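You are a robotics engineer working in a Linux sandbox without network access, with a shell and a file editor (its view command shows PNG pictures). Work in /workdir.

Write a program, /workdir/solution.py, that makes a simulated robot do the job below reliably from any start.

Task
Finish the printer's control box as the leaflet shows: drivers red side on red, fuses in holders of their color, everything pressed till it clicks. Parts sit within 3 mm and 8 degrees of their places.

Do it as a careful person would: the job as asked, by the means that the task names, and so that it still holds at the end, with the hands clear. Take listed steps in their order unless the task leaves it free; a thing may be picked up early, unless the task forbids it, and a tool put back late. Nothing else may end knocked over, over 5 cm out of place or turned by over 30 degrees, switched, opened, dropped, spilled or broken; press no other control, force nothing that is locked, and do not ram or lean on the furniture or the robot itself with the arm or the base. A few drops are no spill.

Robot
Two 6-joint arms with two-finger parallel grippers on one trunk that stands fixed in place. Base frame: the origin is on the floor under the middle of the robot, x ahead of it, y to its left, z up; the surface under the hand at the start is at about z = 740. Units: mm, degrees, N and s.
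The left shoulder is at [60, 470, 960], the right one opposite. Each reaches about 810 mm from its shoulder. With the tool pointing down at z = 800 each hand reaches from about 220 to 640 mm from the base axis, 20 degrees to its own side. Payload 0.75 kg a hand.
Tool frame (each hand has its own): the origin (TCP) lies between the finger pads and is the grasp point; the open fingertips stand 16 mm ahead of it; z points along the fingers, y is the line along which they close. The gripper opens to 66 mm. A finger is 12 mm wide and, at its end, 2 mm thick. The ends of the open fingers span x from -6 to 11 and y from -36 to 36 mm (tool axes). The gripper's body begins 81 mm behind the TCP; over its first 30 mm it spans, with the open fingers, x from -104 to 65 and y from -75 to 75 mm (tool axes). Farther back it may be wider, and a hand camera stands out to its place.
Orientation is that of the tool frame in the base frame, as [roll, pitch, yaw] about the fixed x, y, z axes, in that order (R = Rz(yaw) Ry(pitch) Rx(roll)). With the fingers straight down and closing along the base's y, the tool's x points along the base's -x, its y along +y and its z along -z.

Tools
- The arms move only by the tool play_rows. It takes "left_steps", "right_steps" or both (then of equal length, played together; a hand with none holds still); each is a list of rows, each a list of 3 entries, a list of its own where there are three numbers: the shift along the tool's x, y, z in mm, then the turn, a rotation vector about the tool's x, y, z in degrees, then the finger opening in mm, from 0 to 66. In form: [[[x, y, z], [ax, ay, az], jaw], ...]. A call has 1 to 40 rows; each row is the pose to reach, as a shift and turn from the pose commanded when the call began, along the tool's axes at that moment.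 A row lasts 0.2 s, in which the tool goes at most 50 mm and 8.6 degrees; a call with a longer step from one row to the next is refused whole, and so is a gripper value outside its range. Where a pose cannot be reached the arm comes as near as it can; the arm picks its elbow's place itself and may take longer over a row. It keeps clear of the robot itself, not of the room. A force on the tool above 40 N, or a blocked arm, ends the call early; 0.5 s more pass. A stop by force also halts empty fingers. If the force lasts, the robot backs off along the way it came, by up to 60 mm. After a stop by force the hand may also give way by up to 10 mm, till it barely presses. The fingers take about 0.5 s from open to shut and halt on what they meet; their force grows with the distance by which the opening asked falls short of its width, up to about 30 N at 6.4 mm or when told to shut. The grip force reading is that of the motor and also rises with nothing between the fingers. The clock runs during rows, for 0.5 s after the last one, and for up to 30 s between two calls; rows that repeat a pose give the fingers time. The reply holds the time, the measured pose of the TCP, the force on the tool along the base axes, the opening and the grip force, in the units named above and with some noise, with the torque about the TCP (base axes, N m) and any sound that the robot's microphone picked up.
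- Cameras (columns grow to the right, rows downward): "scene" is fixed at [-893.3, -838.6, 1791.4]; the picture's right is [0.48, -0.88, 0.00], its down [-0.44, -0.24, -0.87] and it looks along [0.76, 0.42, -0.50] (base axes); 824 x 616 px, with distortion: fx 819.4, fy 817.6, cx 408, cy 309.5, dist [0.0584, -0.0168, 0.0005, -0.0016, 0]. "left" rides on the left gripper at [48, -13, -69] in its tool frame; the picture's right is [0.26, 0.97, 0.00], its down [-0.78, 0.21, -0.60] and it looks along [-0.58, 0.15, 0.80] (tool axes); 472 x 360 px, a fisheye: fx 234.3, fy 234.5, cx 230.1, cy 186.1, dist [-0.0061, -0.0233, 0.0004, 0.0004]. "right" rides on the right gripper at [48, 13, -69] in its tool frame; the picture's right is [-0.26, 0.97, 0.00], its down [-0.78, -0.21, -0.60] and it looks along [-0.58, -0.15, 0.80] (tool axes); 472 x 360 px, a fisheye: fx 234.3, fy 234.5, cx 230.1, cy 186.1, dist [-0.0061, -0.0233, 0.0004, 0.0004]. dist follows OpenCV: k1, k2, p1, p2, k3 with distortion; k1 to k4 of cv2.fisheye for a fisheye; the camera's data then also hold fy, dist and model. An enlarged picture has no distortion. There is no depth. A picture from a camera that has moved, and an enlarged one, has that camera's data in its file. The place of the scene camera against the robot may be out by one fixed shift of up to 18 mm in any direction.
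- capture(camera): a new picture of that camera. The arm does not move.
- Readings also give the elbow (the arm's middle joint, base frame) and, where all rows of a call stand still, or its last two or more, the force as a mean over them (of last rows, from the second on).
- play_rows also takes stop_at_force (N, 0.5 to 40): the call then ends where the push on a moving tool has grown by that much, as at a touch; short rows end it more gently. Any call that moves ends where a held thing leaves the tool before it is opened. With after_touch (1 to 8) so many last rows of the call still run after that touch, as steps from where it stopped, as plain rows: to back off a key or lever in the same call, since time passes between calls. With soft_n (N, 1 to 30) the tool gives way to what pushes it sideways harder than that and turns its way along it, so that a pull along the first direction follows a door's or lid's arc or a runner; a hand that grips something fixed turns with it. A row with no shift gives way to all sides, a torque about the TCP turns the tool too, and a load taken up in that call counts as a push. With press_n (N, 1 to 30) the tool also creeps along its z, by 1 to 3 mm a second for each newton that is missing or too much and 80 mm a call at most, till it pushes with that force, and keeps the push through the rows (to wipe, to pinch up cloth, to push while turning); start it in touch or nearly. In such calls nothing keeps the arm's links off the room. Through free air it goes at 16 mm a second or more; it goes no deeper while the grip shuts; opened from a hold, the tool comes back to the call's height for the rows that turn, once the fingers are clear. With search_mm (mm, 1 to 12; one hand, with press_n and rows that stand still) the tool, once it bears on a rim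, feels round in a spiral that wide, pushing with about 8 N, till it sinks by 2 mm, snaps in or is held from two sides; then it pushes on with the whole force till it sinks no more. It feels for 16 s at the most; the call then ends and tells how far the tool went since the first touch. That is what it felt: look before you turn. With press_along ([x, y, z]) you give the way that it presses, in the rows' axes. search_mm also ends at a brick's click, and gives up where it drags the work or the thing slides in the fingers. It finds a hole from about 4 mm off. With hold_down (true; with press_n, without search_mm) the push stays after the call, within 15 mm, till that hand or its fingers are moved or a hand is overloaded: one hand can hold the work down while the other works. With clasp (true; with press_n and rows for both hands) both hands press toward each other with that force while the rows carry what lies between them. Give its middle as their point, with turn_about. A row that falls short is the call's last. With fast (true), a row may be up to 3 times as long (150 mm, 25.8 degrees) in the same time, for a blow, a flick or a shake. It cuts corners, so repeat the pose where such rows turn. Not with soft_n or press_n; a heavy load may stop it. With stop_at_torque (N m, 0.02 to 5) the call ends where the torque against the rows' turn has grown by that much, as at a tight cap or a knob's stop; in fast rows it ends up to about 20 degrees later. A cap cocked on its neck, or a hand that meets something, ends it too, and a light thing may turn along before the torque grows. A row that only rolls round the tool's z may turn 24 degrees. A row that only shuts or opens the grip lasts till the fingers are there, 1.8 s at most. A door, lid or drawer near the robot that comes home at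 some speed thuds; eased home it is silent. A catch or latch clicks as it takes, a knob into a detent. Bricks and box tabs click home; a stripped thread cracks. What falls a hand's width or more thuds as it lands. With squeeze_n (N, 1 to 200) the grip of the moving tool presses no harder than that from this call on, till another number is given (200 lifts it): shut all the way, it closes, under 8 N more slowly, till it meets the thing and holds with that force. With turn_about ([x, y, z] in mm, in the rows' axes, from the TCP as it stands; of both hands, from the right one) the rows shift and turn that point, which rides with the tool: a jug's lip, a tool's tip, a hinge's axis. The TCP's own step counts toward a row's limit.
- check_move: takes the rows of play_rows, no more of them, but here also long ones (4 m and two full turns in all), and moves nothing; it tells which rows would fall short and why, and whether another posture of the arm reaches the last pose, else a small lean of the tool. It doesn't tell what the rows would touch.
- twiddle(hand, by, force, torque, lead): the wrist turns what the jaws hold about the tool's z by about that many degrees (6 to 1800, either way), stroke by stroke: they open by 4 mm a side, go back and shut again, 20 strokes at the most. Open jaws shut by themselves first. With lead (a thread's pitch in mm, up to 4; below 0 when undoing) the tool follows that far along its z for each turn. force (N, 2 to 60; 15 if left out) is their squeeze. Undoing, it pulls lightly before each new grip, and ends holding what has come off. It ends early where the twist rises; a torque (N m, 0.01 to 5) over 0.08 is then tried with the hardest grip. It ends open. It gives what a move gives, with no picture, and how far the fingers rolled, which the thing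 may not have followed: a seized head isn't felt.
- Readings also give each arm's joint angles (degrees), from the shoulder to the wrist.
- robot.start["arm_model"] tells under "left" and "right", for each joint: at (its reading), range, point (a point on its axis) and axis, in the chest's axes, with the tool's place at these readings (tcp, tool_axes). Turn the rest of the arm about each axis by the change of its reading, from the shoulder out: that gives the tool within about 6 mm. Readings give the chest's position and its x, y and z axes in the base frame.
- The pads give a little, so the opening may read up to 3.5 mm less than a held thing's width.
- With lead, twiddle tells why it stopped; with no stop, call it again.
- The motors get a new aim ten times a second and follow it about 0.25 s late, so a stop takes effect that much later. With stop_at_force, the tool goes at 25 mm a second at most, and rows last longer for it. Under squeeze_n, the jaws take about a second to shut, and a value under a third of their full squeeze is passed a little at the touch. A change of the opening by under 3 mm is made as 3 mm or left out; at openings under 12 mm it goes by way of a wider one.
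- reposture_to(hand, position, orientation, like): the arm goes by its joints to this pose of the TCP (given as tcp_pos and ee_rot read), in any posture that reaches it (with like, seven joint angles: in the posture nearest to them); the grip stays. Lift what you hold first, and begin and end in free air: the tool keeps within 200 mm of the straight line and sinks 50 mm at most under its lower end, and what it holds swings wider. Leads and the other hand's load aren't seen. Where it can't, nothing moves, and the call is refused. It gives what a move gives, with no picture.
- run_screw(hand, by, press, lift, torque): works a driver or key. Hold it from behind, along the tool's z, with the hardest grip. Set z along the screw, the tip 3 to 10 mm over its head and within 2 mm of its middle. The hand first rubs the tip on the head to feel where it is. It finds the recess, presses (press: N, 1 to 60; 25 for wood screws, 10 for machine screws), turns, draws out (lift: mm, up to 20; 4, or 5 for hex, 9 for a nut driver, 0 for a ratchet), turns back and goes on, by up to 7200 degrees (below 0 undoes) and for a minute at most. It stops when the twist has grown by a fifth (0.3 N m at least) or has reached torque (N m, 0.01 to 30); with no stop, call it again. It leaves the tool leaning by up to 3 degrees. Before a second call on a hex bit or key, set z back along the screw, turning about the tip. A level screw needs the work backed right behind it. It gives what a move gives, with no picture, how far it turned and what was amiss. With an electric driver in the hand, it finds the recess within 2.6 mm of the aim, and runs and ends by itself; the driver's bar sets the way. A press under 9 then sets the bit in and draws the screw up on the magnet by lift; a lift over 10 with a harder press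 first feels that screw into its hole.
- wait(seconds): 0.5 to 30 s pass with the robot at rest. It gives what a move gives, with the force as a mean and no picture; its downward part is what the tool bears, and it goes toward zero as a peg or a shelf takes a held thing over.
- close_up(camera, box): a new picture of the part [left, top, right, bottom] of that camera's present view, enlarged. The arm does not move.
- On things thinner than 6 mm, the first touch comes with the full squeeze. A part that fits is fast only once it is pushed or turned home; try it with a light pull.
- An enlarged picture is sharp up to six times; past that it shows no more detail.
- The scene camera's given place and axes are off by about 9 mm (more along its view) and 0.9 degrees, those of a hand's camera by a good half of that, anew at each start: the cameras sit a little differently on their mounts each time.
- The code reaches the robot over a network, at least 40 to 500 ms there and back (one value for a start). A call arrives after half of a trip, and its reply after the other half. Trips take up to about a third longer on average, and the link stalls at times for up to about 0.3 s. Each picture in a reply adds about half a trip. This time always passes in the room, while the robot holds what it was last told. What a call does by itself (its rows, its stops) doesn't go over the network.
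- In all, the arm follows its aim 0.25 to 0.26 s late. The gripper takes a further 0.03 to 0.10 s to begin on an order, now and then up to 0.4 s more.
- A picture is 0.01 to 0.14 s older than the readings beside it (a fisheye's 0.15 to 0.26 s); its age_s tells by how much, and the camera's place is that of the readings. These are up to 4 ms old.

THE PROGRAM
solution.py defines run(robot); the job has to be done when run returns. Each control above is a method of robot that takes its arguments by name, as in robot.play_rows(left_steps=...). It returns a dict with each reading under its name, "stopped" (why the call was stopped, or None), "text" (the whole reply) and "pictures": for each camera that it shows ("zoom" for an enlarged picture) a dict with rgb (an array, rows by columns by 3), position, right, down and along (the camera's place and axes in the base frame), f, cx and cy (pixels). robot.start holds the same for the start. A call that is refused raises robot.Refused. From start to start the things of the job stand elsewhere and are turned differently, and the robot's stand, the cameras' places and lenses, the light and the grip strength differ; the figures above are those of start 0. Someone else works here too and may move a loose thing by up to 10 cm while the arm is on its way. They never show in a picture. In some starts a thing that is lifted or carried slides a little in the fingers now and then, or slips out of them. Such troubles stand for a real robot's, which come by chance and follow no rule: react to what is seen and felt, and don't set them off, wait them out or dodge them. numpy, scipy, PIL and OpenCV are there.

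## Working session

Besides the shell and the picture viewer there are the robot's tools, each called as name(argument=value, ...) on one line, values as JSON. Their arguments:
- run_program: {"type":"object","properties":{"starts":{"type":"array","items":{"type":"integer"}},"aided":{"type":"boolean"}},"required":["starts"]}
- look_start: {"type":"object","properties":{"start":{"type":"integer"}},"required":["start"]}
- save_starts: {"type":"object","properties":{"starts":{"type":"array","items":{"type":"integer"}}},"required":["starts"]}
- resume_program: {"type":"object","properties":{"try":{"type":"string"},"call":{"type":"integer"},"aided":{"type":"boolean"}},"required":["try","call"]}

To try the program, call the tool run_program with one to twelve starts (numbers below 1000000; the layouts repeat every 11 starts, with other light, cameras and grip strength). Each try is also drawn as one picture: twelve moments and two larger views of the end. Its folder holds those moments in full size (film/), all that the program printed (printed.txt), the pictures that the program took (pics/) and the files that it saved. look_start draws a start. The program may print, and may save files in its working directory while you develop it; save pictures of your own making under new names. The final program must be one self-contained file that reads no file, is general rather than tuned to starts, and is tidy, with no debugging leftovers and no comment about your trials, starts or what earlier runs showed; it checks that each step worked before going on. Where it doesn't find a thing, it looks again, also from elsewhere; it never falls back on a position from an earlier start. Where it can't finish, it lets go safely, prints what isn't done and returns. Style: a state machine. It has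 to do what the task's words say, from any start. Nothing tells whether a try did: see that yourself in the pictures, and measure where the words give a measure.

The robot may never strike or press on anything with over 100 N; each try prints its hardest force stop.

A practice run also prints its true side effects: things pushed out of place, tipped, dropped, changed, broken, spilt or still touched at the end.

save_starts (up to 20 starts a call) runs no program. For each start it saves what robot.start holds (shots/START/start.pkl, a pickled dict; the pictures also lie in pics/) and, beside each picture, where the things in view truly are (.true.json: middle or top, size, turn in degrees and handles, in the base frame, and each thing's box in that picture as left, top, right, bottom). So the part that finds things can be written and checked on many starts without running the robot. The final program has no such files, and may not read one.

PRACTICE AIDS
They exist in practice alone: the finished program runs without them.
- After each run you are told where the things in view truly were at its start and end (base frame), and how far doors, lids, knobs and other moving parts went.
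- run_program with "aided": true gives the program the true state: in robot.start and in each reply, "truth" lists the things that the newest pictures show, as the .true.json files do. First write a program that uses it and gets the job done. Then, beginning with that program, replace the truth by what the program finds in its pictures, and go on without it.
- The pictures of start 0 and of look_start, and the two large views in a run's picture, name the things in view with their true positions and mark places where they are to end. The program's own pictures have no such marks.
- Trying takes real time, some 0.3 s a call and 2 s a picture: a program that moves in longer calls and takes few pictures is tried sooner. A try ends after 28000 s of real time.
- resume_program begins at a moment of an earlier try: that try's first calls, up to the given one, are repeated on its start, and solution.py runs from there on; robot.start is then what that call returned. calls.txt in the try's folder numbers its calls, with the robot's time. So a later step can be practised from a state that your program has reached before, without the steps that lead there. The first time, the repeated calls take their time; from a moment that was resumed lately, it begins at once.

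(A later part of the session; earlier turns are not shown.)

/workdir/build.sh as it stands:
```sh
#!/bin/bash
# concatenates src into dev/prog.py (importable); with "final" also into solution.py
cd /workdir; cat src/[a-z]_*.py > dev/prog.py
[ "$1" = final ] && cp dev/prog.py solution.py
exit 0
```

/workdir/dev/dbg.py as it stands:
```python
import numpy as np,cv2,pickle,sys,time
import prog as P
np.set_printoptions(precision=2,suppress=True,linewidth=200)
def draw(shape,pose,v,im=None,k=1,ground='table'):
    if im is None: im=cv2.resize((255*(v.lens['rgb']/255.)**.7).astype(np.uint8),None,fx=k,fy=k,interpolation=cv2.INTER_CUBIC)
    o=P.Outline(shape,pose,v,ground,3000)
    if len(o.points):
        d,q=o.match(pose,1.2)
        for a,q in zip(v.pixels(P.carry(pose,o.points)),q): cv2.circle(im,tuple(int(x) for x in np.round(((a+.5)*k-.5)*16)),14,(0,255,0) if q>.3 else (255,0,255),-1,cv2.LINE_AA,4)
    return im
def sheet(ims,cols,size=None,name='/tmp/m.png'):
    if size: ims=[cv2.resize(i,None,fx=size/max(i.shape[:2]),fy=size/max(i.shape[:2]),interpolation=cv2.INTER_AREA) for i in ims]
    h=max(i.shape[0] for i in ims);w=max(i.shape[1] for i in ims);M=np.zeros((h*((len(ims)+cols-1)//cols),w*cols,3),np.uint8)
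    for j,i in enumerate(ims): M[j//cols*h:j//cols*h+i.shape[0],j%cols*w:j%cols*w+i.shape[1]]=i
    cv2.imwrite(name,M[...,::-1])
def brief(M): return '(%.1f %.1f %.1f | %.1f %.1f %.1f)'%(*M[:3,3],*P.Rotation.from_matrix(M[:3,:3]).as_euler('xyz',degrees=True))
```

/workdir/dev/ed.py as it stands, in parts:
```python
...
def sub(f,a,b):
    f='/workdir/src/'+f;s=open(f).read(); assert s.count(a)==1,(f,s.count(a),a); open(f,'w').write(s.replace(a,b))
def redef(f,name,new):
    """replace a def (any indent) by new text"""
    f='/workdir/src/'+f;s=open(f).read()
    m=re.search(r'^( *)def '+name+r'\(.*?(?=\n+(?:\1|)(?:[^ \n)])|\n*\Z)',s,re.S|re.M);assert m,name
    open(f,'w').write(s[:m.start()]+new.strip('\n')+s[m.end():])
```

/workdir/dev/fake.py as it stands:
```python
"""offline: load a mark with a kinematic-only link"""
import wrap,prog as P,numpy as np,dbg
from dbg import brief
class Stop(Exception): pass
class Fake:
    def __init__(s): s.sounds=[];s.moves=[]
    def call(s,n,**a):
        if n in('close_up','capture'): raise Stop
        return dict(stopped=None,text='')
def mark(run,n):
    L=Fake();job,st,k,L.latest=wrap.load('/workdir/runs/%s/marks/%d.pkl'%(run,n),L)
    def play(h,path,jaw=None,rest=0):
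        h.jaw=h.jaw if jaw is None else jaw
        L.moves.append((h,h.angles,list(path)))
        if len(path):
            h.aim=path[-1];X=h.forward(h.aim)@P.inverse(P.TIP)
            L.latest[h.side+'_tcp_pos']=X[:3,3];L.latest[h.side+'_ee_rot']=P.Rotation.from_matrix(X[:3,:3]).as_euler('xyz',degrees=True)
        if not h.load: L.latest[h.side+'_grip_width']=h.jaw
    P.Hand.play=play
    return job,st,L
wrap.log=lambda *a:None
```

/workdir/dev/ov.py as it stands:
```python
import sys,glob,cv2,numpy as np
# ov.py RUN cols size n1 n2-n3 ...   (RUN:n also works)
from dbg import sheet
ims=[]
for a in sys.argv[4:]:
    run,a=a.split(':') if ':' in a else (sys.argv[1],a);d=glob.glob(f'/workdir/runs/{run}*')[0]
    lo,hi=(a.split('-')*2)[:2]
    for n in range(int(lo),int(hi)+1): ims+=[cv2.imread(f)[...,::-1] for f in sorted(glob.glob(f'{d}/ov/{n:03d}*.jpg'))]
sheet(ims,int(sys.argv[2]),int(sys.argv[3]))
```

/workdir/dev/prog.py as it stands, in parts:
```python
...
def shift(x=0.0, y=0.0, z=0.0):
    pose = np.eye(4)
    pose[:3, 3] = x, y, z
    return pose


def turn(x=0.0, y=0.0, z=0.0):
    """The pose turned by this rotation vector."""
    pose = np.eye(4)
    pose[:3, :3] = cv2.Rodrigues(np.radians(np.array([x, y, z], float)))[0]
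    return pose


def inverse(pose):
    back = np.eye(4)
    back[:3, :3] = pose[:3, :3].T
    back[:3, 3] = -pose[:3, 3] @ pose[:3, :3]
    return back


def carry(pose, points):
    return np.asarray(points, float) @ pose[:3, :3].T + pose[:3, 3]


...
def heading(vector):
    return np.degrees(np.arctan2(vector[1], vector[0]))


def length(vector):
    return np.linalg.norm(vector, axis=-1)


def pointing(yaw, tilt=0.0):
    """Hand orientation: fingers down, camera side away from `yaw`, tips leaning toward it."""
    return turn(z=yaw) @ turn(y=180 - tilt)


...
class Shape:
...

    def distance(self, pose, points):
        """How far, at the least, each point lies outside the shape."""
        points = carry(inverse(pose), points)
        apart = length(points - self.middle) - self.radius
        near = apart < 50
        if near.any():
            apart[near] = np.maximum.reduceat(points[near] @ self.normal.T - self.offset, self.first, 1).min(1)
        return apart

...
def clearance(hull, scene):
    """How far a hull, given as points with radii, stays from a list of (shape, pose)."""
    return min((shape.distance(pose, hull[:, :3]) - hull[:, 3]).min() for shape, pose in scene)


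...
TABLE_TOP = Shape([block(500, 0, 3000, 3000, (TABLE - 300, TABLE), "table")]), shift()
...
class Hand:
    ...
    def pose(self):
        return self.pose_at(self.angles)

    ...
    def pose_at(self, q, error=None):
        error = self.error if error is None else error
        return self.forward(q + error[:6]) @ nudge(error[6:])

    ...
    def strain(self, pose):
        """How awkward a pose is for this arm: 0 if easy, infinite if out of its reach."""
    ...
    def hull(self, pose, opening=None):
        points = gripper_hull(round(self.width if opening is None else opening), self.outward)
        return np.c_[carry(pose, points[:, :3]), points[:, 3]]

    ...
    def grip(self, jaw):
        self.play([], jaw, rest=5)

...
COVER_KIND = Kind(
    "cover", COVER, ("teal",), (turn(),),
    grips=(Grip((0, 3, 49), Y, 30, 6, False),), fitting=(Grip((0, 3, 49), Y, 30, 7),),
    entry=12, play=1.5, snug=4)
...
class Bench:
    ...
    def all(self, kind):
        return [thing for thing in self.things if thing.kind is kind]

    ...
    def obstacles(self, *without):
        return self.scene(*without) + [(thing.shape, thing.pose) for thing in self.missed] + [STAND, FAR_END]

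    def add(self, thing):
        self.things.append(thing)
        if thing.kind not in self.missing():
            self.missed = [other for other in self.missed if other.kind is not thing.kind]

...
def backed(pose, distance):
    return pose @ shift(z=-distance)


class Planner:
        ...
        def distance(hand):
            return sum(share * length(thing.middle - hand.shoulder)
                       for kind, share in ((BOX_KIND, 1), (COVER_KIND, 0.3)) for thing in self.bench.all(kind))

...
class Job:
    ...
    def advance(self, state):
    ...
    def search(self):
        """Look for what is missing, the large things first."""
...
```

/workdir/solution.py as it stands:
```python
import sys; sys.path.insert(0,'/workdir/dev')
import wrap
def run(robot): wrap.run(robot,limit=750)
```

```bash
cd /workdir/dev; awk '/^ALIGN c3[89]/{p=1} p{print} /^PLAN c4/{exit}' ../runs/036_start37/log.txt | cut -c1-170 | head -40; sed -n 398,408p ../runs/036_start37/calls.txt | tr '\n' ';'; cat > t1.py <<'E'
from fake import *
for n in (399,404):
    job,st,L=mark('036_start37',n)
    h=job.hands[1];print(n,st,brief(h.pose),brief(h.pose_at(h.aim)),h.width,h.jaw,L.latest['right_wrist_force'],h.angles,h.aim)
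    print(L.latest['text'][:700])
E
python3 t1.py
```

```text
ALIGN c387 t975 real2050
   line_up c388 right miss [ 0.8  0.3 -0.  -0.2  0.3  0.1]
   #149 c390 sight_part BOX+ 0.71 (394.6 -149.8 741.0 | -0.3 -0.0 -4.8)
   #150 c390 sight_part BOX+ 0.61 (393.8 -148.5 742.3 | 0.0 0.5 -4.9)
   #151 c390 fit FUSEy 0.58 (463.6 -135.9 815.0 | 0.1 -1.5 174.6)
   measure_seating c390 [ 1.4  2.7 18.4 -0.2 -1.5 -0.5] F [2.5 1.1 1.7] hold (4.2 1.0 11.7 | -178.0 2.6 90.8)
   line_up c392 right miss [-0.3  0.5  1.5 -0.3  0.   0.2]
   #152 c394 sight_part BOX+ 0.69 (394.5 -149.6 740.6 | -0.2 -0.0 -4.8)
   #153 c394 sight_part BOX+ 0.59 (393.4 -148.5 742.1 | 0.0 0.5 -5.0)
   #154 c394 fit FUSEy 0.56 (464.7 -133.0 804.8 | 0.1 -0.3 174.8)
   measure_seating c394 [ 0.4 -0.1  8.5 -0.1 -0.3 -0.4] F [-0.2 -1.1  1.3] hold (4.2 0.9 11.7 | -178.2 2.7 91.0)
   glide miss [-0.2  0.1 -3.6] dq [ 0 -3 -1  0  5  0]
   #155 c397 sight_part BOX+ 0.70 (394.7 -149.8 740.8 | -0.3 -0.1 -4.8)
   #156 c397 sight_part BOX+ 0.60 (393.8 -148.7 742.5 | -0.0 0.4 -5.0)
   #157 c397 fit FUSEy 0.60 (464.9 -133.0 802.9 | 0.3 1.5 174.8)
   measure_seating c397 [ 0.3 -0.4  6.4  0.1  1.4 -0.5] F [-0.3 -1.3  4.4] hold (4.2 0.5 11.7 | -178.0 0.9 91.0)
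   push 6 [ 0.9 -1.2  0. ] z 813.1 F [1.1 6.7 7.2]
   c399 stopped stopped in row 4 (right hand): the held thing left the tool; the commanded pose is now the measured one
   push failed 6 [-1.5  0.1 -0. ] z 807.1 F [1.9 2.2 0.6]
!! align: the right hand stopped: stopped in row 4 (right hand): the held thing left the tool; the commanded pose is now the measured one
RECOVER c399 t1004 real2141
CHOOSE c404 t1011 real2158
SEARCH c404 t1011 real2158
   c406 heard pop
   #158 c407 inspect BOX+ 0.32 (395.4 -157.5 740.3 | -0.0 0.2 -6.5)
   #159 c407 inspect BOX+ 0.74 (393.5 -158.4 740.1 | -0.1 0.3 -10.9)
   #160 c407 inspect BOX+ 0.74 (393.5 -158.4 740.1 | -0.0 0.4 -10.9)
   #161 c408 examine FUSEy 0.40 (498.7 -138.6 749.6 | 90.6 0.2 0.4)
   #162 c413 inspect BOX+ 0.69 (393.0 -160.0 739.7 | 0.2 0.2 -10.8)
   #163 c414 examine FUSEy 0.55 (509.9 -188.0 742.9 | 35.0 -87.3 148.4)
CHOOSE c414 t1038 real2216
PLAN c414 t1038 real2216
398 1001.8 s play_rows;399 1003.7 s play_rows;400 1005.3 s wait;401 1006.2 s reposture_to;402 1008.0 s play_rows;403 1010.2 s play_rows;404 1011.0 s reposture_to;405 1017.1 s play_rows;406 1020.3 s play_rows;407 1020.5 s close_up;408 1024.3 s close_up;399 recover (448.1 -121.4 807.1 | 180.0 1.8 -94.2) (448.1 -121.4 807.1 | 180.0 1.8 -94.2) 0.0 0.0 [1.9, 2.2, 0.6] [ 42.1  42.   72.   -0.2  65.9 -50.9] [ 42.1  42.   72.   -0.2  65.9 -50.9]
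time_s: 1003.7
left_tcp_pos: [445.6, 50.4, 942.3]
left_ee_rot: [-178.4, 40.3, 92.9]
left_wrist_force: [-1.5, 0.9, -1.0]
left_mean force: [-0.87, 0.72, 1.13]
left_torque: [-0.07, -0.06, 0.04]
left_grip_width: 65.9
left_gripper_force: 0.0
left_joint angles: [37.1, 29.2, 0.0, 79.9, 40.9, 51.5, -71.3]
left_elbow: [217.9, 350.1, 1193.1]
right_tcp_pos: [446.0, -122.1, 820.9]
right_ee_rot: [-179.8, -0.1, -86.9]
right_wrist_force: [1.9, 2.2, 0.6]
right_mean force: [4.7, 0.85, 5.95]
right_torque: [-0.11, 0.01, -0.04]
right_grip_width: 0.0
right_gripper_force: 24.8
right_joint angles: [42.1, 42.1, 0.0, 71.9, -0.3, 65.9, -51.0]
right_elbow: [242.1, -306.0, 1143.0]
right joints allow a turn about the to
404 search (441.6 -132.6 830.6 | 177.9 -0.1 -94.7) (440.0 -129.8 838.2 | 178.1 0.3 -94.4) 12.3 13.0 [2.8, 0.9, -3.3] [ 41.6  39.7  71.5  -0.1  71.6 -51. ] [ 41.9  38.9  71.4   0.1  72.  -50.9]
time_s: 1011.0
left_tcp_pos: [444.3, 51.6, 935.3]
left_ee_rot: [-177.7, 39.7, 93.3]
left_wrist_force: [-0.2, -0.1, 2.3]
left_torque: [0.01, 0.07, -0.06]
left_grip_width: 65.9
left_gripper_force: 0.0
left_joint angles: [37.1, 29.7, 0.0, 80.1, 40.8, 51.7, -71.3]
left_elbow: [219.9, 349.0, 1190.9]
right_tcp_pos: [440.1, -133.1, 844.6]
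right_ee_rot: [177.9, -1.8, -87.4]
right_wrist_force: [2.8, 0.9, -3.3]
right_torque: [0.19, -0.08, -0.02]
right_grip_width: 12.3
right_gripper_force: 0.0
right_joint angles: [41.6, 39.8, 0.0, 71.4, -0.1, 71.6, -51.0]
right_elbow: [238.0, -312.0, 1153.0]
chest position: [0.2, -0.0, 959.9]
chest axes: [[1.0, 0.0, -0.0002], [0.0, 1.0, 0.0], [0.0002, 0.0, 1.0]]
```

```bash
cd /workdir/dev; cat > t1.py <<'E'
from fake import *
from prog import *
job,st,L=mark('036_start37',404)
try: job.advance(getattr(job,st))
except Stop: pass
B=job.bench.box
for h,q,path in L.moves:
    print(h.side,len(path))
    for p in ([q]+path)[:7]:
        X=h.pose_at(p);print('  ',brief(inverse(B.pose)@X),p.round(),round(clearance(h.hull(X,66),[(B.shape,B.pose)])))
E
python3 t1.py; ls ../runs/036_start37/pics | grep -E "^(39[0-9]|40[0-9])" | tr '\n' ' '
```

```text
left 17
   (35.9 201.9 183.4 | -177.9 39.7 97.4) [-37.  30.  80. -41.  52.  71.] 129
   (35.5 201.6 208.5 | -177.7 39.8 97.4) [-37.  28.  78. -39.  55.  68.] 145
   (36.0 201.6 233.4 | -177.9 39.7 97.4) [-37.  27.  75. -37.  58.  65.] 162
   (18.5 229.3 234.9 | -172.9 35.6 104.2) [-36.  22.  80. -34.  60.  59.] 183
   (2.0 257.1 237.5 | -169.2 31.2 110.2) [-35.  18.  85. -31.  63.  53.] 206
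   (-13.5 284.9 241.1 | -166.8 26.6 115.9) [-34.  14.  89. -28.  65.  47.] 230
   (-28.1 312.7 245.4 | -165.3 22.2 121.3) [-32.  11.  92. -25.  68.  41.] 254
right 10
   (45.4 20.7 89.9 | 177.8 0.1 -89.9) [ 42.  40.  71.  -0.  72. -51.] 19
   (45.4 20.6 114.9 | 177.8 0.1 -89.9) [ 42.  38.  70.  -0.  75. -51.] 44
   (33.3 12.1 142.1 | 177.3 -1.0 -95.1) [ 42.  34.  71.  -0.  79. -45.] 48
   (22.1 4.6 169.3 | 177.1 -2.0 -100.4) [ 42.  31.  72.  -0.  82. -39.] 51
   (11.8 -2.0 196.5 | 177.3 -2.7 -105.7) [ 43.  27.  72.  -1.  86. -34.] 50
   (2.3 -7.8 223.6 | 177.7 -3.0 -111.0) [ 43.  24.  71.  -1.  89. -28.] 70
   (-6.4 -12.8 250.7 | 178.3 -3.1 -116.3) [ 44.  22.  70.  -1.  93. -22.] 96
390_zoom.json 390_zoom.png 396_zoom.json 396_zoom.png 397_zoom.json 397_zoom.png 399_zoom.json 399_zoom.png 400_zoom.json 400_zoom.png 405_zoom.json 405_zoom.png 406_zoom.json 406_zoom.png 
```

```bash
cd /workdir/dev; cat > t1.py <<'E'
import re,glob,numpy as np
np.set_printoptions(precision=1,suppress=True,linewidth=200)
rows=[];pk=[]
for f in sorted(glob.glob('../runs/036_*/log.txt')):
    T=open(f).read()
    for m in re.finditer(r'^(HAND_OVER|PICK) c(\d+).*?(?=^[A-Z_]+ c)',T,re.S|re.M):
        b=m.group(0)
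        g=re.findall(r'glide miss \[(.*?)\]',b);c=re.search(r'close_on c\d+ (\w+) miss \[(.*?)\] w ([\d.]+) F \[(.*?)\]',b);h=re.search(r'measure_hold (\w+) ([\d.]+).*\n\s+measure_hold \((.*?)\)',b)
        if c and h:
            r=(f[16:18],m.group(2),h.group(1),len(g),np.array(g[-1].split(),float),np.array(c.group(2).split(),float)[:3],np.array(h.group(3).replace('|','').split(),float),float(h.group(2)))
            (rows if m.group(1)=='HAND_OVER' else pk).append(r)
for R in (rows,pk):
    G=np.array([r[4] for r in R]);print(len(R),'glide mean',G.mean(0),'sd',G.std(0),'max',abs(G).max(0),'twice',sum(r[3]>1 for r in R))
for k in ('DRIVER','FUSE'):
    R=[r for r in rows if r[2].startswith(k)];H=np.array([r[6] for r in R]);print(k,'z',np.sort(H[:,2]),'\n x',np.sort(H[:,0]),'\n pitch',np.sort(abs(H[:,4])),'\n roll',np.sort(180-abs(H[:,3])))
print(np.sort(abs(np.array([r[4][1] for r in rows]))))
print(np.sort(abs(np.array([r[4][1] for r in pk])))[-20:])
E
python3 t1.py
```

```text
63 glide mean [0.2 0.1 0.2] sd [1.  1.1 0.8] max [2.3 4.4 2. ] twice 8
110 glide mean [ 0.4  0.1 -0.2] sd [1.1 1.2 1. ] max [3.8 4.  2.6] twice 36
DRIVER z [ 7.7  8.   8.1  8.3  8.3  8.5  8.6  8.6  8.7  8.7  8.7  8.8  8.8  8.9  8.9  8.9  9.   9.   9.2  9.2  9.2  9.3  9.4  9.4  9.4  9.4  9.5  9.5  9.5  9.6  9.6  9.7  9.9  9.9 10.4 10.5 10.5 10.7 10.9
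 10.9 11.1 11.7 12.2] 
 x [-3.1 -1.3 -1.2 -1.1 -0.9 -0.7 -0.7 -0.5 -0.4 -0.3 -0.3 -0.2  0.  -0.   0.1  0.2  0.4  0.4  0.4  0.5  0.5  0.6  0.6  0.6  0.6  0.7  0.9  1.   1.1  1.3  1.3  1.4  1.4  1.4  1.4  1.5  1.8  2.1  2.2
  2.5  2.5  2.6  3. ] 
 pitch [0.  0.  0.1 0.1 0.1 0.1 0.1 0.1 0.2 0.2 0.2 0.3 0.3 0.4 0.4 0.4 0.4 0.4 0.5 0.5 0.5 0.5 0.6 0.6 0.6 0.6 0.6 0.6 0.7 0.7 0.7 0.7 0.8 0.8 0.8 1.  1.  1.  1.1 1.1 1.2 1.3 1.4] 
 roll [0.  0.  0.1 0.2 0.2 0.2 0.3 0.3 0.6 0.6 0.6 0.7 0.8 0.8 0.8 0.8 0.9 0.9 1.1 1.2 1.2 1.2 1.3 1.3 1.7 1.7 1.7 1.8 2.2 2.3 2.4 2.5 2.5 2.6 2.6 2.7 3.  3.  3.2 3.2 3.3 3.4 4.1]
FUSE z [ 2.3  2.5  2.7  3.1  3.1  3.2  3.2  3.3  3.4  3.5  3.6  4.   4.1  4.3  4.4  4.4  4.7  5.2 11.1 13. ] 
 x [-1.7 -1.2 -1.2 -1.  -0.7 -0.5 -0.2 -0.   0.3  0.4  0.5  0.7  0.8  0.8  0.9  1.   1.   1.3  3.   3.8] 
 pitch [0.  0.1 0.1 0.1 0.1 0.2 0.4 0.4 0.5 0.5 0.7 0.7 0.7 0.7 0.8 0.8 0.8 1.1 1.8 2.6] 
 roll [0.1 0.1 0.3 0.3 0.4 0.4 0.6 0.7 0.8 0.9 1.  1.  1.1 1.1 1.2 1.4 1.6 2.1 2.1 8.4]
[0.  0.1 0.1 0.1 0.1 0.1 0.1 0.2 0.2 0.2 0.2 0.2 0.3 0.3 0.3 0.3 0.3 0.3 0.4 0.4 0.4 0.5 0.5 0.5 0.5 0.5 0.5 0.5 0.6 0.6 0.6 0.7 0.7 0.7 0.7 0.8 0.8 0.9 0.9 0.9 0.9 0.9 1.  1.  1.  1.  1.  1.1 1.1
 1.1 1.1 1.2 1.3 1.4 1.4 1.4 1.5 1.6 1.6 1.9 2.1 2.8 4.4]
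[1.4 1.4 1.4 1.5 1.7 1.7 1.9 1.9 2.  2.  2.1 2.2 2.3 2.3 2.6 2.7 2.7 3.1 3.3 4. ]
```

```bash
cd /workdir/dev; cat >> t1.py <<'E'
print()
for r in rows:
    if r[2].startswith('FUSE') and r[6][2]>6 or r[6][2]>11 or abs(r[4][1])>1.8: print(r)
E
python3 t1.py | tail -7 | sed 's/array//g'; awk '/^HAND_OVER c370/{p=1} p{print} /^OFFER c38/{exit}' ../runs/036_start37/log.txt | cut -c1-150 | head
```

```text
('t3', '348', 'FUSEy', 2, ([ 0.5, -2.1, -1.1]), ([ 1.6, -0.5,  0.1]), ([  0.9,   0.1,   3.2, 179.6,  -0.1, -90. ]), 0.49)
('t3', '373', 'FUSEy', 2, ([-0.1,  4.4, -1.7]), ([ 0.3,  3.7, -0.5]), ([   3.8,    0.6,   13. , -177.9,    1.8,   90.6]), 0.65)
('t3', '273', 'DRIVER', 1, ([-0.1, -1.1, -0.8]), ([-0.7, -0.3, -0.2]), ([  0.9,   0.3,  11.1, 179.7,  -1.1, -89.7]), 0.6)
('t3', '615', 'FUSEy', 2, ([ 2.3,  2.8, -1.9]), ([ 2.5,  3.5, -1.8]), ([   3. ,   -0.3,   11.1, -179. ,   -2.6,   90.1]), 0.52)
('t4', '174', 'DRIVER', 1, ([-0.2, -1. , -0.1]), ([-0.9, -0.1,  0.2]), ([  1.3,   0.2,  11.7, 179.8,  -0.7, -89.7]), 0.63)
('t4', '372', 'FUSEr', 2, ([ 0.5, -1.9,  0.9]), ([ 0.4, -0.5,  1.3]), ([  -1.2,    0.1,    3.4, -178.9,    0.7,   90.9]), 0.6)
('t4', '91', 'DRIVER', 1, ([-0. , -0.5, -0.3]), ([ 0.1, -1.6,  0. ]), ([   1.4,    0.1,   12.2, -176.7,   -1.1,   90.1]), 0.57)
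```

```bash
cd /workdir; cat dev/ed.py; cat > dev/e1.py <<'E'
from ed import *
redef('b_shapes','distance','''    def distance(self, pose, hull):
        """How far, at the least, each ball of a hull stays outside the shape."""
        points = carry(inverse(pose), hull[:, :3])
        apart = length(points - self.middle) - self.radius
        near = apart - hull[:, 3] < 60
        if near.any():
            apart[near] = np.maximum.reduceat(points[near] @ self.normal.T - self.offset, self.first, 1).min(1)
        return apart - hull[:, 3]
''')
sub('b_shapes',"min((shape.distance(pose, hull[:, :3]) - hull[:, 3]).min() for shape, pose in scene)","min(shape.distance(pose, hull).min() for shape, pose in scene)")
E
cd dev; python3 e1.py; cd ..; ./build.sh; cd dev; cat > t1.py <<'E'
from plansim import *
from prog import *
import itertools
job,st,L=mark('036_start39',376);print(st)
t=job.bench.all(COVER_KIND)[0];hand=job.hands[1];scene=job.bench.obstacles();grip=COVER_KIND.grips[0]
for x in job.bench.things: print(x.kind.name,brief(x.pose))
line=t.pose[:3,:3]@grip.axis;res=[]
for along,way,tilt,sh,skew,lean in itertools.product((-22,0,22),(line,-line),range(-40,49,8),(0,3,6),range(-36,37,12),range(-20,21,10)):
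    at=shift(*carry(t.pose,np.add(grip.centre,(along,0,0))))
    X=shift(z=sh)@at@turn(z=skew+heading(way)-90)@turn(x=lean)@pointing(0,tilt)@shift(z=grip.depth)
    s=hand.strain(X)
    if np.isfinite(s):
        op=min(30/np.cos(np.radians(skew))+10*abs(np.tan(np.radians(skew)))+14,66)
        hull=np.vstack([hand.hull(backed(X,b),op) for b in (0,8,20,45)]);c=clearance(hull,scene);c2=clearance(hull[hull[:,3]>3],scene+[TABLE_TOP])
        if c>.5 and c2>6: res.append((abs(skew)/12+abs(lean)/8+abs(tilt)/30+s,along,round(heading(way)),tilt,sh,skew,lean,s,hand.strain(backed(X,45)),c,c2))
print(len(res))
for r in sorted(res)[:14]: print(np.array(r))
print(sum(r[6]==0 for r in res),sum(r[1]==0 for r in res),sum(r[1]==0 and r[6]==0 for r in res))
E
ls ../runs/036_start39/marks | sort -n | sed -n '48,60p' | tr '\n' ' '; python3 t1.py
```

```text
import re
def sub(f,a,b):
    f='/workdir/src/'+f;s=open(f).read(); assert s.count(a)==1,(f,s.count(a),a); open(f,'w').write(s.replace(a,b))
def redef(f,name,new):
    """replace a def (any indent) by new text"""
    f='/workdir/src/'+f;s=open(f).read()
    m=re.search(r'^( *)def '+name+r'\(.*?(?=\n+(?:\1|)(?:[^ \n)])|\n*\Z)',s,re.S|re.M);assert m,name
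    open(f,'w').write(s[:m.start()]+new.strip('\n')+s[m.end():])
385.pkl 388.pkl 392.pkl 395.pkl 399.pkl 402.pkl 406.pkl 409.pkl 413.pkl 416.pkl 420.pkl 423.pkl 427.pkl recoverTraceback (most recent call last):
  File "/workdir/dev/e1.py", line 2, in <module>
    redef('b_shapes','distance','''    def distance(self, pose, hull):
    ~~~~~^^^^^^^^^^^^^^^^^^^^^^^^^^^^^^^^^^^^^^^^^^^^^^^^^^^^^^^^^^^^^
            """How far, at the least, each ball of a hull stays outside the shape."""
            ^^^^^^^^^^^^^^^^^^^^^^^^^^^^^^^^^^^^^^^^^^^^^^^^^^^^^^^^^^^^^^^^^^^^^^^^^
    ...<5 lines>...
            return apart - hull[:, 3]
            ^^^^^^^^^^^^^^^^^^^^^^^^^
    ''')
    ^^^^
  File "/workdir/dev/ed.py", line 6, in redef
    f='/workdir/src/'+f;s=open(f).read()
                          ~~~~^^^
FileNotFoundError: [Errno 2] No such file or directory: '/workdir/src/b_shapes'
Traceback (most recent call last):
  File "/workdir/dev/t1.py", line 5, in <module>
    t=job.bench.all(COVER_KIND)[0];hand=job.hands[1];scene=job.bench.obstacles();grip=COVER_KIND.grips[0]
      ~~~~~~~~~~~~~~~~~~~~~~~~~^^^
IndexError: list index out of range
```

```bash
cd /workdir/dev; sed -i "s#f='/workdir/src/'+f;#f='/workdir/src/'+f.removesuffix('.py')+'.py';#" ed.py; python3 e1.py; ../build.sh; sed -i "s/t=job.bench.all(COVER_KIND)\[0\]/t=(job.bench.all(COVER_KIND)+job.bench.missed)[0]/" t1.py; python3 t1.py
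```

```text
recover
box (390.7 -73.2 740.6 | -0.2 -0.4 -35.1)
rack (650.8 204.9 739.0 | -0.0 0.9 88.8)
knob (444.4 -247.8 742.0 | 0.8 -0.5 -132.4)
195
[  4.6 -22.    9.  -16.    6.    0.   20.    1.6   0.8   2.4  45.9]
[  4.6 -22.    9.  -24.    6.    0.   20.    1.3   0.6   2.   34.6]
[   4.9  -22.  -171.    24.     6.     0.   -20.     1.6    0.8    2.    41. ]
[  4.9 -22.    9.  -32.    6.    0.   20.    1.4   0.6   1.8  23.1]
[   5.1  -22.  -171.    40.     6.   -36.     0.     0.7    0.6    3.9   30.5]
[   5.1  -22.  -171.    40.     3.   -36.     0.     0.7    0.6    3.9   27.5]
[   5.1  -22.  -171.    40.     0.   -36.     0.     0.7    0.6    2.9   24.5]
[  5.1 -22.    9.  -24.    6.  -12.   20.    0.8   0.5   1.5  31.2]
[   5.1  -22.  -171.    48.     6.   -24.     0.     1.5    0.8    5.1   18. ]
[   5.1  -22.  -171.    16.     6.     0.   -20.     2.1    0.9    2.4   39.1]
[  5.1 -22.    9.  -40.    6.  -36.    0.    0.8   0.8   3.9  25.4]
[  5.1 -22.    9.  -40.    3.  -36.    0.    0.8   0.8   3.9  25.5]
[  5.1 -22.    9.  -40.    0.  -36.    0.    0.8   0.8   2.9  25.5]
[   5.2  -22.  -171.    24.     6.   -12.   -20.     0.9    0.4    1.5   31.6]
44 63 14
```

```bash
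cd /workdir
awk '/^PICK c2[0-9][0-9]/{n++} /can.t be handed|stopped in row 1/{print NR}' runs/036_start42/log.txt | head -4; grep -n -B9 -A1 "^!! hand_over" runs/036_start42/log.txt | head -14 | cut -c1-160; grep -B8 "^!! pick: the left hand stopped" runs/036_start42/log.txt | cut -c1-200; grep -B12 "^!! press" runs/036_start41/log.txt | cut -c1-150;  grep -B5 "can't be gripped" runs/036_start41/log.txt | cut -c1-150
```

```text
189
195
257
259
180-   plan left pass driver (562.2 106.3 742.9 | -179.8 24.0 -153.9) tilt 24 skew 12 w 20.4 34.4 slide None
181-PICK c204 t597 real1186
182-   #83 c207 inspect DRIVER 0.61 (561.7 108.7 750.8 | -178.8 -76.8 -142.7)
183-   line_up c209 left miss [ 0.2  0.5  1.1 -0.4  0.1  0.2]
184-   glide miss [ 1.5 -0.7 -0.9] dq [-1 -2  2 -1 -1 -1]
185-   close_on c211 left miss [ 0.6 -1.  -0.5  0.3  0.1  0.1] w 19.2 F [-7.1  5.3  1.3]
186-   #84 c213 measure_hold DRIVER 0.57 (554.1 112.9 768.9 | -172.0 -84.2 -152.7)
187-   measure_hold (-2.9 0.5 -6.0 | -175.3 73.2 174.9) w 19.2
188-HAND_OVER c213 t628 real1230
189:!! hand_over: the driver can't be handed over as it is held
190-RECOVER c213 t628 real1231
191-   #85 c218 measure_hold DRIVER 0.58 (544.1 119.8 773.7 | 149.0 -84.7 -113.7)
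192-   measure_hold (-2.9 0.5 -5.9 | -175.0 73.2 175.2) w 19.2
193-CHOOSE c218 t636 real1250
   plan left pass red fuse (432.4 37.6 741.5 | 178.5 -24.0 -68.6) tilt 24 skew 12 w 18.4 32.4 slide None
PICK c271 t776 real1514
   #105 c275 inspect FUSEr 0.86 (426.2 44.6 742.8 | -89.2 -86.8 -147.3)
   line_up c278 left miss [-0.3 -0.8  0.5  0.1 -0.1 -0.3]
   glide miss [ 0.7  0.8 -2.2] dq [  1  -4   3 -10   1  12]
   glide miss [ 1.1  0.4 -2. ] dq [-1 -3  1  3  1  0]
   c281 stopped stopped in row 1 (left hand): the force on the tool passed its limit at 40 N (the readings are from after the stop); the commanded pose is now the measured one
   close_on failed c281 left miss [ 4.5  0.6 -2.5  0.3  0.5  0.5] w 17.3 F [-0.3  1.2  2.2]
!! pick: the left hand stopped: stopped in row 1 (left hand): the force on the tool passed its limit at 40 N (the readings are from after the stop); the commanded pose is now the measured one
   measure_seating c557 [ 0.2  0.8 11.8 -0.  -0.7  0. ] F [-0.4 -0.1  2.9] hold (-3.5 0.3 10.6 | -179.9 -1.1 179.4)
   glide miss [0.7 0.7 0.5] dq [ 1  0  2  1  0 -2]
   #211 c560 sight_part BOX+ 0.65 (365.6 -150.1 742.8 | -0.2 0.4 4.6)
   #212 c560 sight_part BOX+ 0.65 (372.3 -151.0 740.6 | -0.2 0.2 4.3)
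   #213 c560 fit KNOB 0.42 (427.2 -174.9 821.7 | 0.2 0.5 45.2)
   measure_seating c560 [-0.2  1.6  0.3  0.   0.   0. ] F [-0.5 -0.5  2. ] hold (-3.6 0.3 10.8 | 179.9 -1.1 179.2)
PRESS c560 t1516 real2910
   push 10  z 831.3 F [ 3.4  1.4 14.2]
   push 16  z 831.0 F [ 3.9  1.7 17.8]
   push 22  z 830.9 F [ 2.2 -0.5 22.6]
   push 28  z 830.8 F [ 1.5 -0.5 28.5]
   push 33  z 830.7 F [ 4.5  1.3 34.4]
!! press: the knob did not click
CHOOSE c336 t926 real1725
PLAN c336 t926 real1725
   plan left pass red fuse (632.0 197.8 741.8 | -178.1 16.0 140.5) tilt 16 skew 12 w 18.4 32.4 slide None
PICK c336 t926 real1726
   #125 c339 inspect FUSEr 0.73 (634.0 196.9 743.5 | 18.4 -89.3 -69.6)
!! pick: the red fuse can't be gripped as it lies
```

```bash
cd /workdir; awk '/^ALIGN c5[34]/{p=1} p{print}' runs/036_start41/log.txt | grep -v "sight_part" | cut -c1-130 | head -52
```

```text
(no output)
```

```bash
cd /workdir; awk '/^RELEASE c510/{p=1} p{print}' runs/036_start41/log.txt | awk '/^OFFER/{p=1} p{print}' | grep -v "sight_part\|^   push" | cut -c1-130 | head -48
```

```text
OFFER c523 t1415 real2672
   #189 c526 inspect BOX+ 0.66 (380.3 -149.3 741.4 | -0.0 -0.1 4.7)
ALIGN c526 t1429 real2703
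   line_up c527 right miss [-0.1 -1.6 -1.9  0.1 -0.3  0.3]
   #192 c529 fit KNOB 0.77 (443.4 -176.4 842.6 | 0.2 0.2 44.3)
   measure_seating c529 [-0.5 -1.7 21.3  0.  -0.4 -0. ] F [1.  0.1 2. ] hold (-4.0 0.4 8.6 | -179.0 -3.5 179.9)
   line_up c533 right miss [-0.  -0.9 -0.7  0.  -0.1  0.1]
   #195 c535 fit KNOB 0.75 (443.1 -175.5 834.1 | 0.0 0.5 44.3)
   measure_seating c535 [-0.  -1.1 12.6 -0.1 -0.2 -0. ] F [1.6 0.1 2.5] hold (-3.9 0.3 8.6 | -179.2 -3.4 -179.9)
   line_up c537 right miss [-0.6  0.1  0.5 -0.1 -0.4  0. ]
   #198 c539 fit KNOB 0.42 (442.7 -174.1 832.9 | -0.3 -0.3 44.6)
   measure_seating c539 [ 6.3 -4.4 12.3 -0.8 -1.4  0. ] F [2.1 0.7 1.9] hold (-4.0 0.3 8.6 | -179.6 -2.9 -179.9)
   line_up c543 right miss [-0.  -1.1 -0.   0.1 -0.3 -0.1]
   #201 c545 fit KNOB 0.44 (436.3 -175.9 832.1 | 0.3 1.6 44.5)
   measure_seating c545 [ 5.8 -5.7 10.4  0.5  1.1  0. ] F [1.3 1.  2.1] hold (-4.4 0.1 9.4 | -179.8 -3.7 -179.9)
   line_up c547 right miss [ 0.1  0.2 -1.1  0.3 -0.4 -0.1]
   #204 c549 fit KNOB 0.42 (427.2 -176.5 833.8 | -0.6 -2.2 44.7)
   measure_seating c549 [ 4.3 -4.2 12.3 -0.6 -3.   0. ] F [0.7 0.4 2.7] hold (-3.3 0.3 10.4 | -179.9 -1.4 179.9)
   line_up c551 right miss [0.3 0.5 0.2 0.2 0.1 0.1]
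   #207 c553 fit KNOB 0.74 (420.7 -176.4 833.0 | -0.3 1.5 44.5)
   measure_seating c553 [-5.9  4.6 11.5 -0.7  0.6  0. ] F [0.3 0.3 2.8] hold (-3.5 0.1 10.8 | -180.0 -1.9 179.7)
   line_up c555 right miss [-0.4  0.3  0.6  0.1  0.3 -0. ]
   #210 c557 fit KNOB 0.45 (428.1 -174.9 832.9 | 0.3 0.4 44.8)
   measure_seating c557 [ 0.2  0.8 11.8 -0.  -0.7  0. ] F [-0.4 -0.1  2.9] hold (-3.5 0.3 10.6 | -179.9 -1.1 179.4)
   glide miss [0.7 0.7 0.5] dq [ 1  0  2  1  0 -2]
   #213 c560 fit KNOB 0.42 (427.2 -174.9 821.7 | 0.2 0.5 45.2)
   measure_seating c560 [-0.2  1.6  0.3  0.   0.   0. ] F [-0.5 -0.5  2. ] hold (-3.6 0.3 10.8 | 179.9 -1.1 179.2)
PRESS c560 t1516 real2910
!! press: the knob did not click
RECOVER c566 t1530 real2942
   #214 c571 measure_hold KNOB 0.76 (420.4 -180.1 839.7 | 0.3 1.6 31.8)
   measure_hold (-3.7 0.1 10.7 | 179.4 -0.2 -167.4) w 23.6
CHOOSE c571 t1536 real2959
OFFER c571 t1536 real2959
   #215 c575 inspect BOX+ 0.67 (380.5 -148.8 740.7 | 0.1 -0.1 4.7)
ALIGN c575 t1555 real2993
   line_up c576 right miss [ 0.7 -0.9 -0.4  0.2  0.1  0.1]
   #218 c578 fit KNOB 0.49 (442.6 -176.2 840.4 | -0.0 -0.6 24.8)
   measure_seating c578 [ 5.9 -4.  17.8  0.8 -1.   0. ] F [0.5 1.1 1.4] hold (-3.7 0.1 10.4 | 179.6 0.4 -167.5)
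   line_up c579 right miss [-0.1  0.2 -0.6  0.2 -0.1 -0.3]
   #221 c581 fit KNOB 0.76 (435.6 -174.9 835.2 | -1.3 0.9 24.8)
   measure_seating c581 [-6.2  2.4 13.2 -0.8  0.3  0. ] F [ 0.4 -0.4  2.3] hold (-3.7 0.1 10.4 | 179.3 -0.4 -167.6)
   line_up c585 right miss [-0.6 -0.6 -0.8 -0.  -0.   0.2]
   #224 c587 fit KNOB 0.77 (443.1 -174.8 834.7 | -0.5 0.6 24.3)
   measure_seating c587 [ 0.6 -0.6 12.7  0.  -0.1 -0. ] F [0.9 1.1 1.8] hold (-3.7 0.1 10.4 | 179.3 -0.3 -167.7)
   glide miss [0.8 0.3 0.5] dq [ 1 -2  4  0 -3  2]
   #227 c590 fit KNOB 0.67 (442.4 -174.9 822.6 | -0.6 0.3 24.3)
   measure_seating c590 [ 0.2 -0.2  1.3 -0.3 -0.4 -0. ] F [1.7 1.  3.9] hold (-3.8 0.1 10.6 | 179.2 -0.1 -167.7)
```

```bash
cd /workdir; grep -E "#(19[0-9]|20[0-6]|21[6-7]) " runs/036_start41/log.txt | grep sight_part | cut -c1-90; cd dev; python3 ov.py 036_start41 3 400 193 194 196 197 199 200
```

```text
   #190 c529 sight_part BOX+ 0.72 (379.2 -149.2 742.8 | -0.2 0.6 4.6)
   #191 c529 sight_part BOX+ 0.71 (380.1 -148.9 741.5 | 0.1 -0.0 4.7)
   #193 c535 sight_part BOX+ 0.70 (379.1 -149.3 742.8 | -0.3 0.6 4.6)
   #194 c535 sight_part BOX+ 0.71 (380.2 -148.9 741.8 | -0.0 -0.1 4.6)
   #196 c539 sight_part BOX+ 0.69 (371.1 -149.6 742.9 | -0.3 1.2 4.4)
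   #197 c539 sight_part BOX+ 0.71 (380.2 -148.8 741.6 | 0.1 -0.0 4.6)
   #199 c545 sight_part BOX+ 0.68 (365.7 -150.4 742.7 | -0.5 0.3 4.4)
   #200 c545 sight_part BOX+ 0.69 (380.1 -148.9 741.8 | -0.0 -0.0 4.6)
   #202 c549 sight_part BOX+ 0.70 (358.0 -151.1 742.9 | -0.5 0.6 4.4)
   #203 c549 sight_part BOX+ 0.64 (372.3 -150.4 740.7 | -0.1 0.1 4.3)
   #205 c553 sight_part BOX+ 0.63 (364.6 -150.0 743.2 | -0.3 0.9 4.4)
   #206 c553 sight_part BOX+ 0.63 (365.3 -151.6 740.4 | -0.2 0.0 4.5)
   #216 c578 sight_part BOX+ 0.70 (373.4 -150.3 743.1 | -0.9 0.0 4.5)
   #217 c578 sight_part BOX+ 0.75 (379.8 -148.0 741.4 | 0.2 0.2 4.6)
```

View /tmp/m.png

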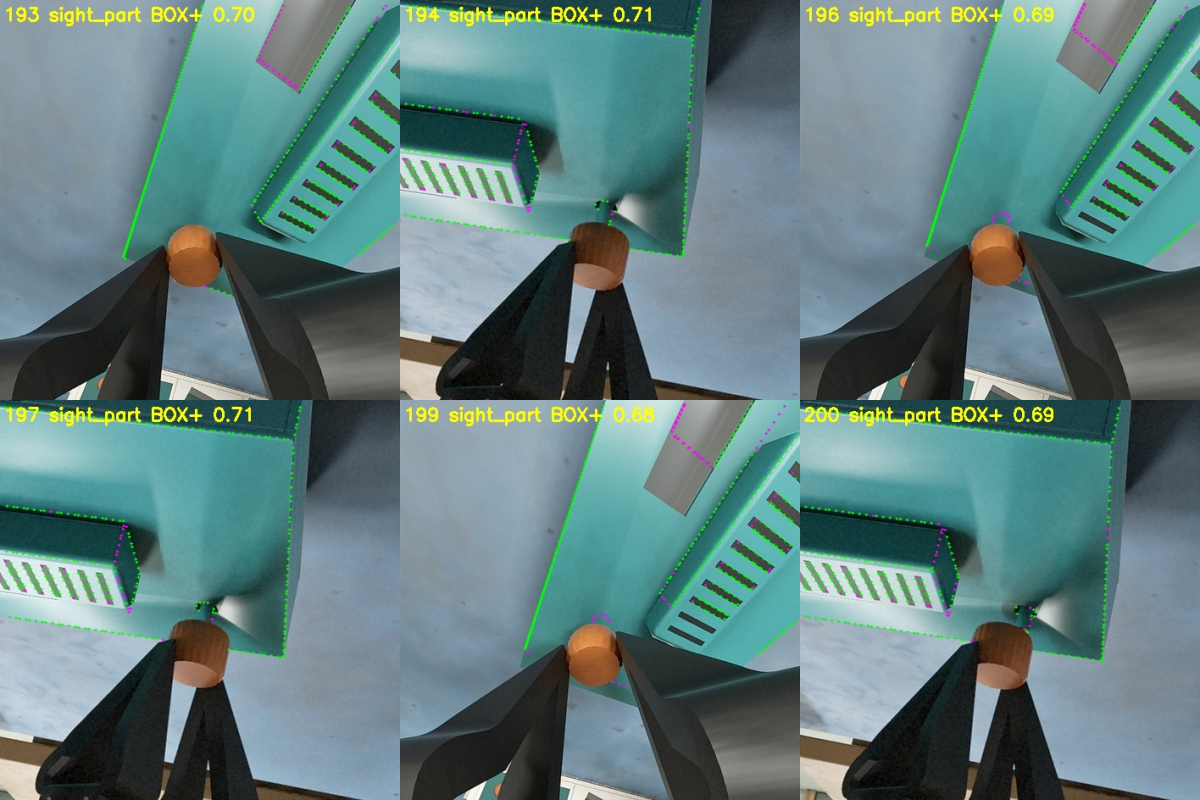

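```bash
cd /workdir/dev; cat > t1.py <<'E'
import re,glob,numpy as np
np.set_printoptions(precision=1,suppress=True,linewidth=200)
for f in sorted(glob.glob('../runs/036_*/log.txt')):
    T=open(f).read();D=[];S=[]
    for m in re.finditer(r'sight_part BOX\S* ([\d.]+) \((.*?)\|.*\n.*sight_part BOX\S* ([\d.]+) \((.*?)\|.*\n.*fit (\w+) ([\d.]+)',T):
        D.append(np.array(m.group(2).split(),float)-np.array(m.group(4).split(),float));S.append((m.group(5)[0],float(m.group(6)),float(m.group(1)),float(m.group(3))))
    D=np.array(D);print(f[18:20],len(D),np.median(D,0),abs(D).max(0),{k:(min(s[1] for s in S if s[0]==k),round(float(np.median([s[1] for s in S if s[0]==k])),2)) for k in 'DFK' if any(s[0]==k for s in S)},min(s[2] for s in S),min(s[3] for s in S))
E
python3 t1.py
```

```text
3/ 32 [ 0.6  1.3 -0.2] [1.7 2.1 1.2] {'D': (0.66, 0.7), 'F': (0.54, 0.65), 'K': (0.56, 0.63)} 0.66 0.52
4/ 32 [ 0.8  0.1 -1.6] [3.2 2.  2.9] {'D': (0.6, 0.68), 'F': (0.52, 0.59), 'K': (0.5, 0.69)} 0.65 0.45
5/ 36 [ 2.7 -1.5 -1.9] [3.6 3.1 2.5] {'D': (0.6, 0.65), 'F': (0.51, 0.64), 'K': (0.45, 0.66)} 0.46 0.55
6/ 32 [ 1.9 -1.  -1.2] [2.9 1.5 2.1] {'D': (0.65, 0.69), 'F': (0.52, 0.67), 'K': (0.6, 0.64)} 0.68 0.55
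7/ 27 [ 0.7 -0.6 -0.7] [1.3 1.3 2. ] {'D': (0.52, 0.55), 'F': (0.48, 0.54)} 0.66 0.5
8/ 38 [ 1.3 -0.7 -0.6] [2.5 1.6 1.3] {'D': (0.43, 0.69), 'F': (0.57, 0.64)} 0.57 0.59
9/ 27 [ 0.2 -2.1 -0.6] [1.  3.1 1.1] {'D': (0.57, 0.64), 'F': (0.49, 0.56)} 0.66 0.51
0/ 15 [ 0.1  2.1 -1. ] [0.8 2.7 2. ] {'D': (0.63, 0.66)} 0.51 0.53
1/ 48 [-0.4 -0.4  1.6] [14.4  2.3  3.2] {'D': (0.52, 0.57), 'F': (0.46, 0.57), 'K': (0.42, 0.63)} 0.63 0.55
2/ 31 [-0.1 -2.1  0. ] [0.8 2.7 1.7] {'D': (0.63, 0.66), 'F': (0.53, 0.62), 'K': (0.64, 0.72)} 0.65 0.53
3/ 41 [ 0.7 -0.9 -0.8] [1.5 1.8 2. ] {'D': (0.59, 0.62), 'F': (0.4, 0.48)} 0.6 0.47
```

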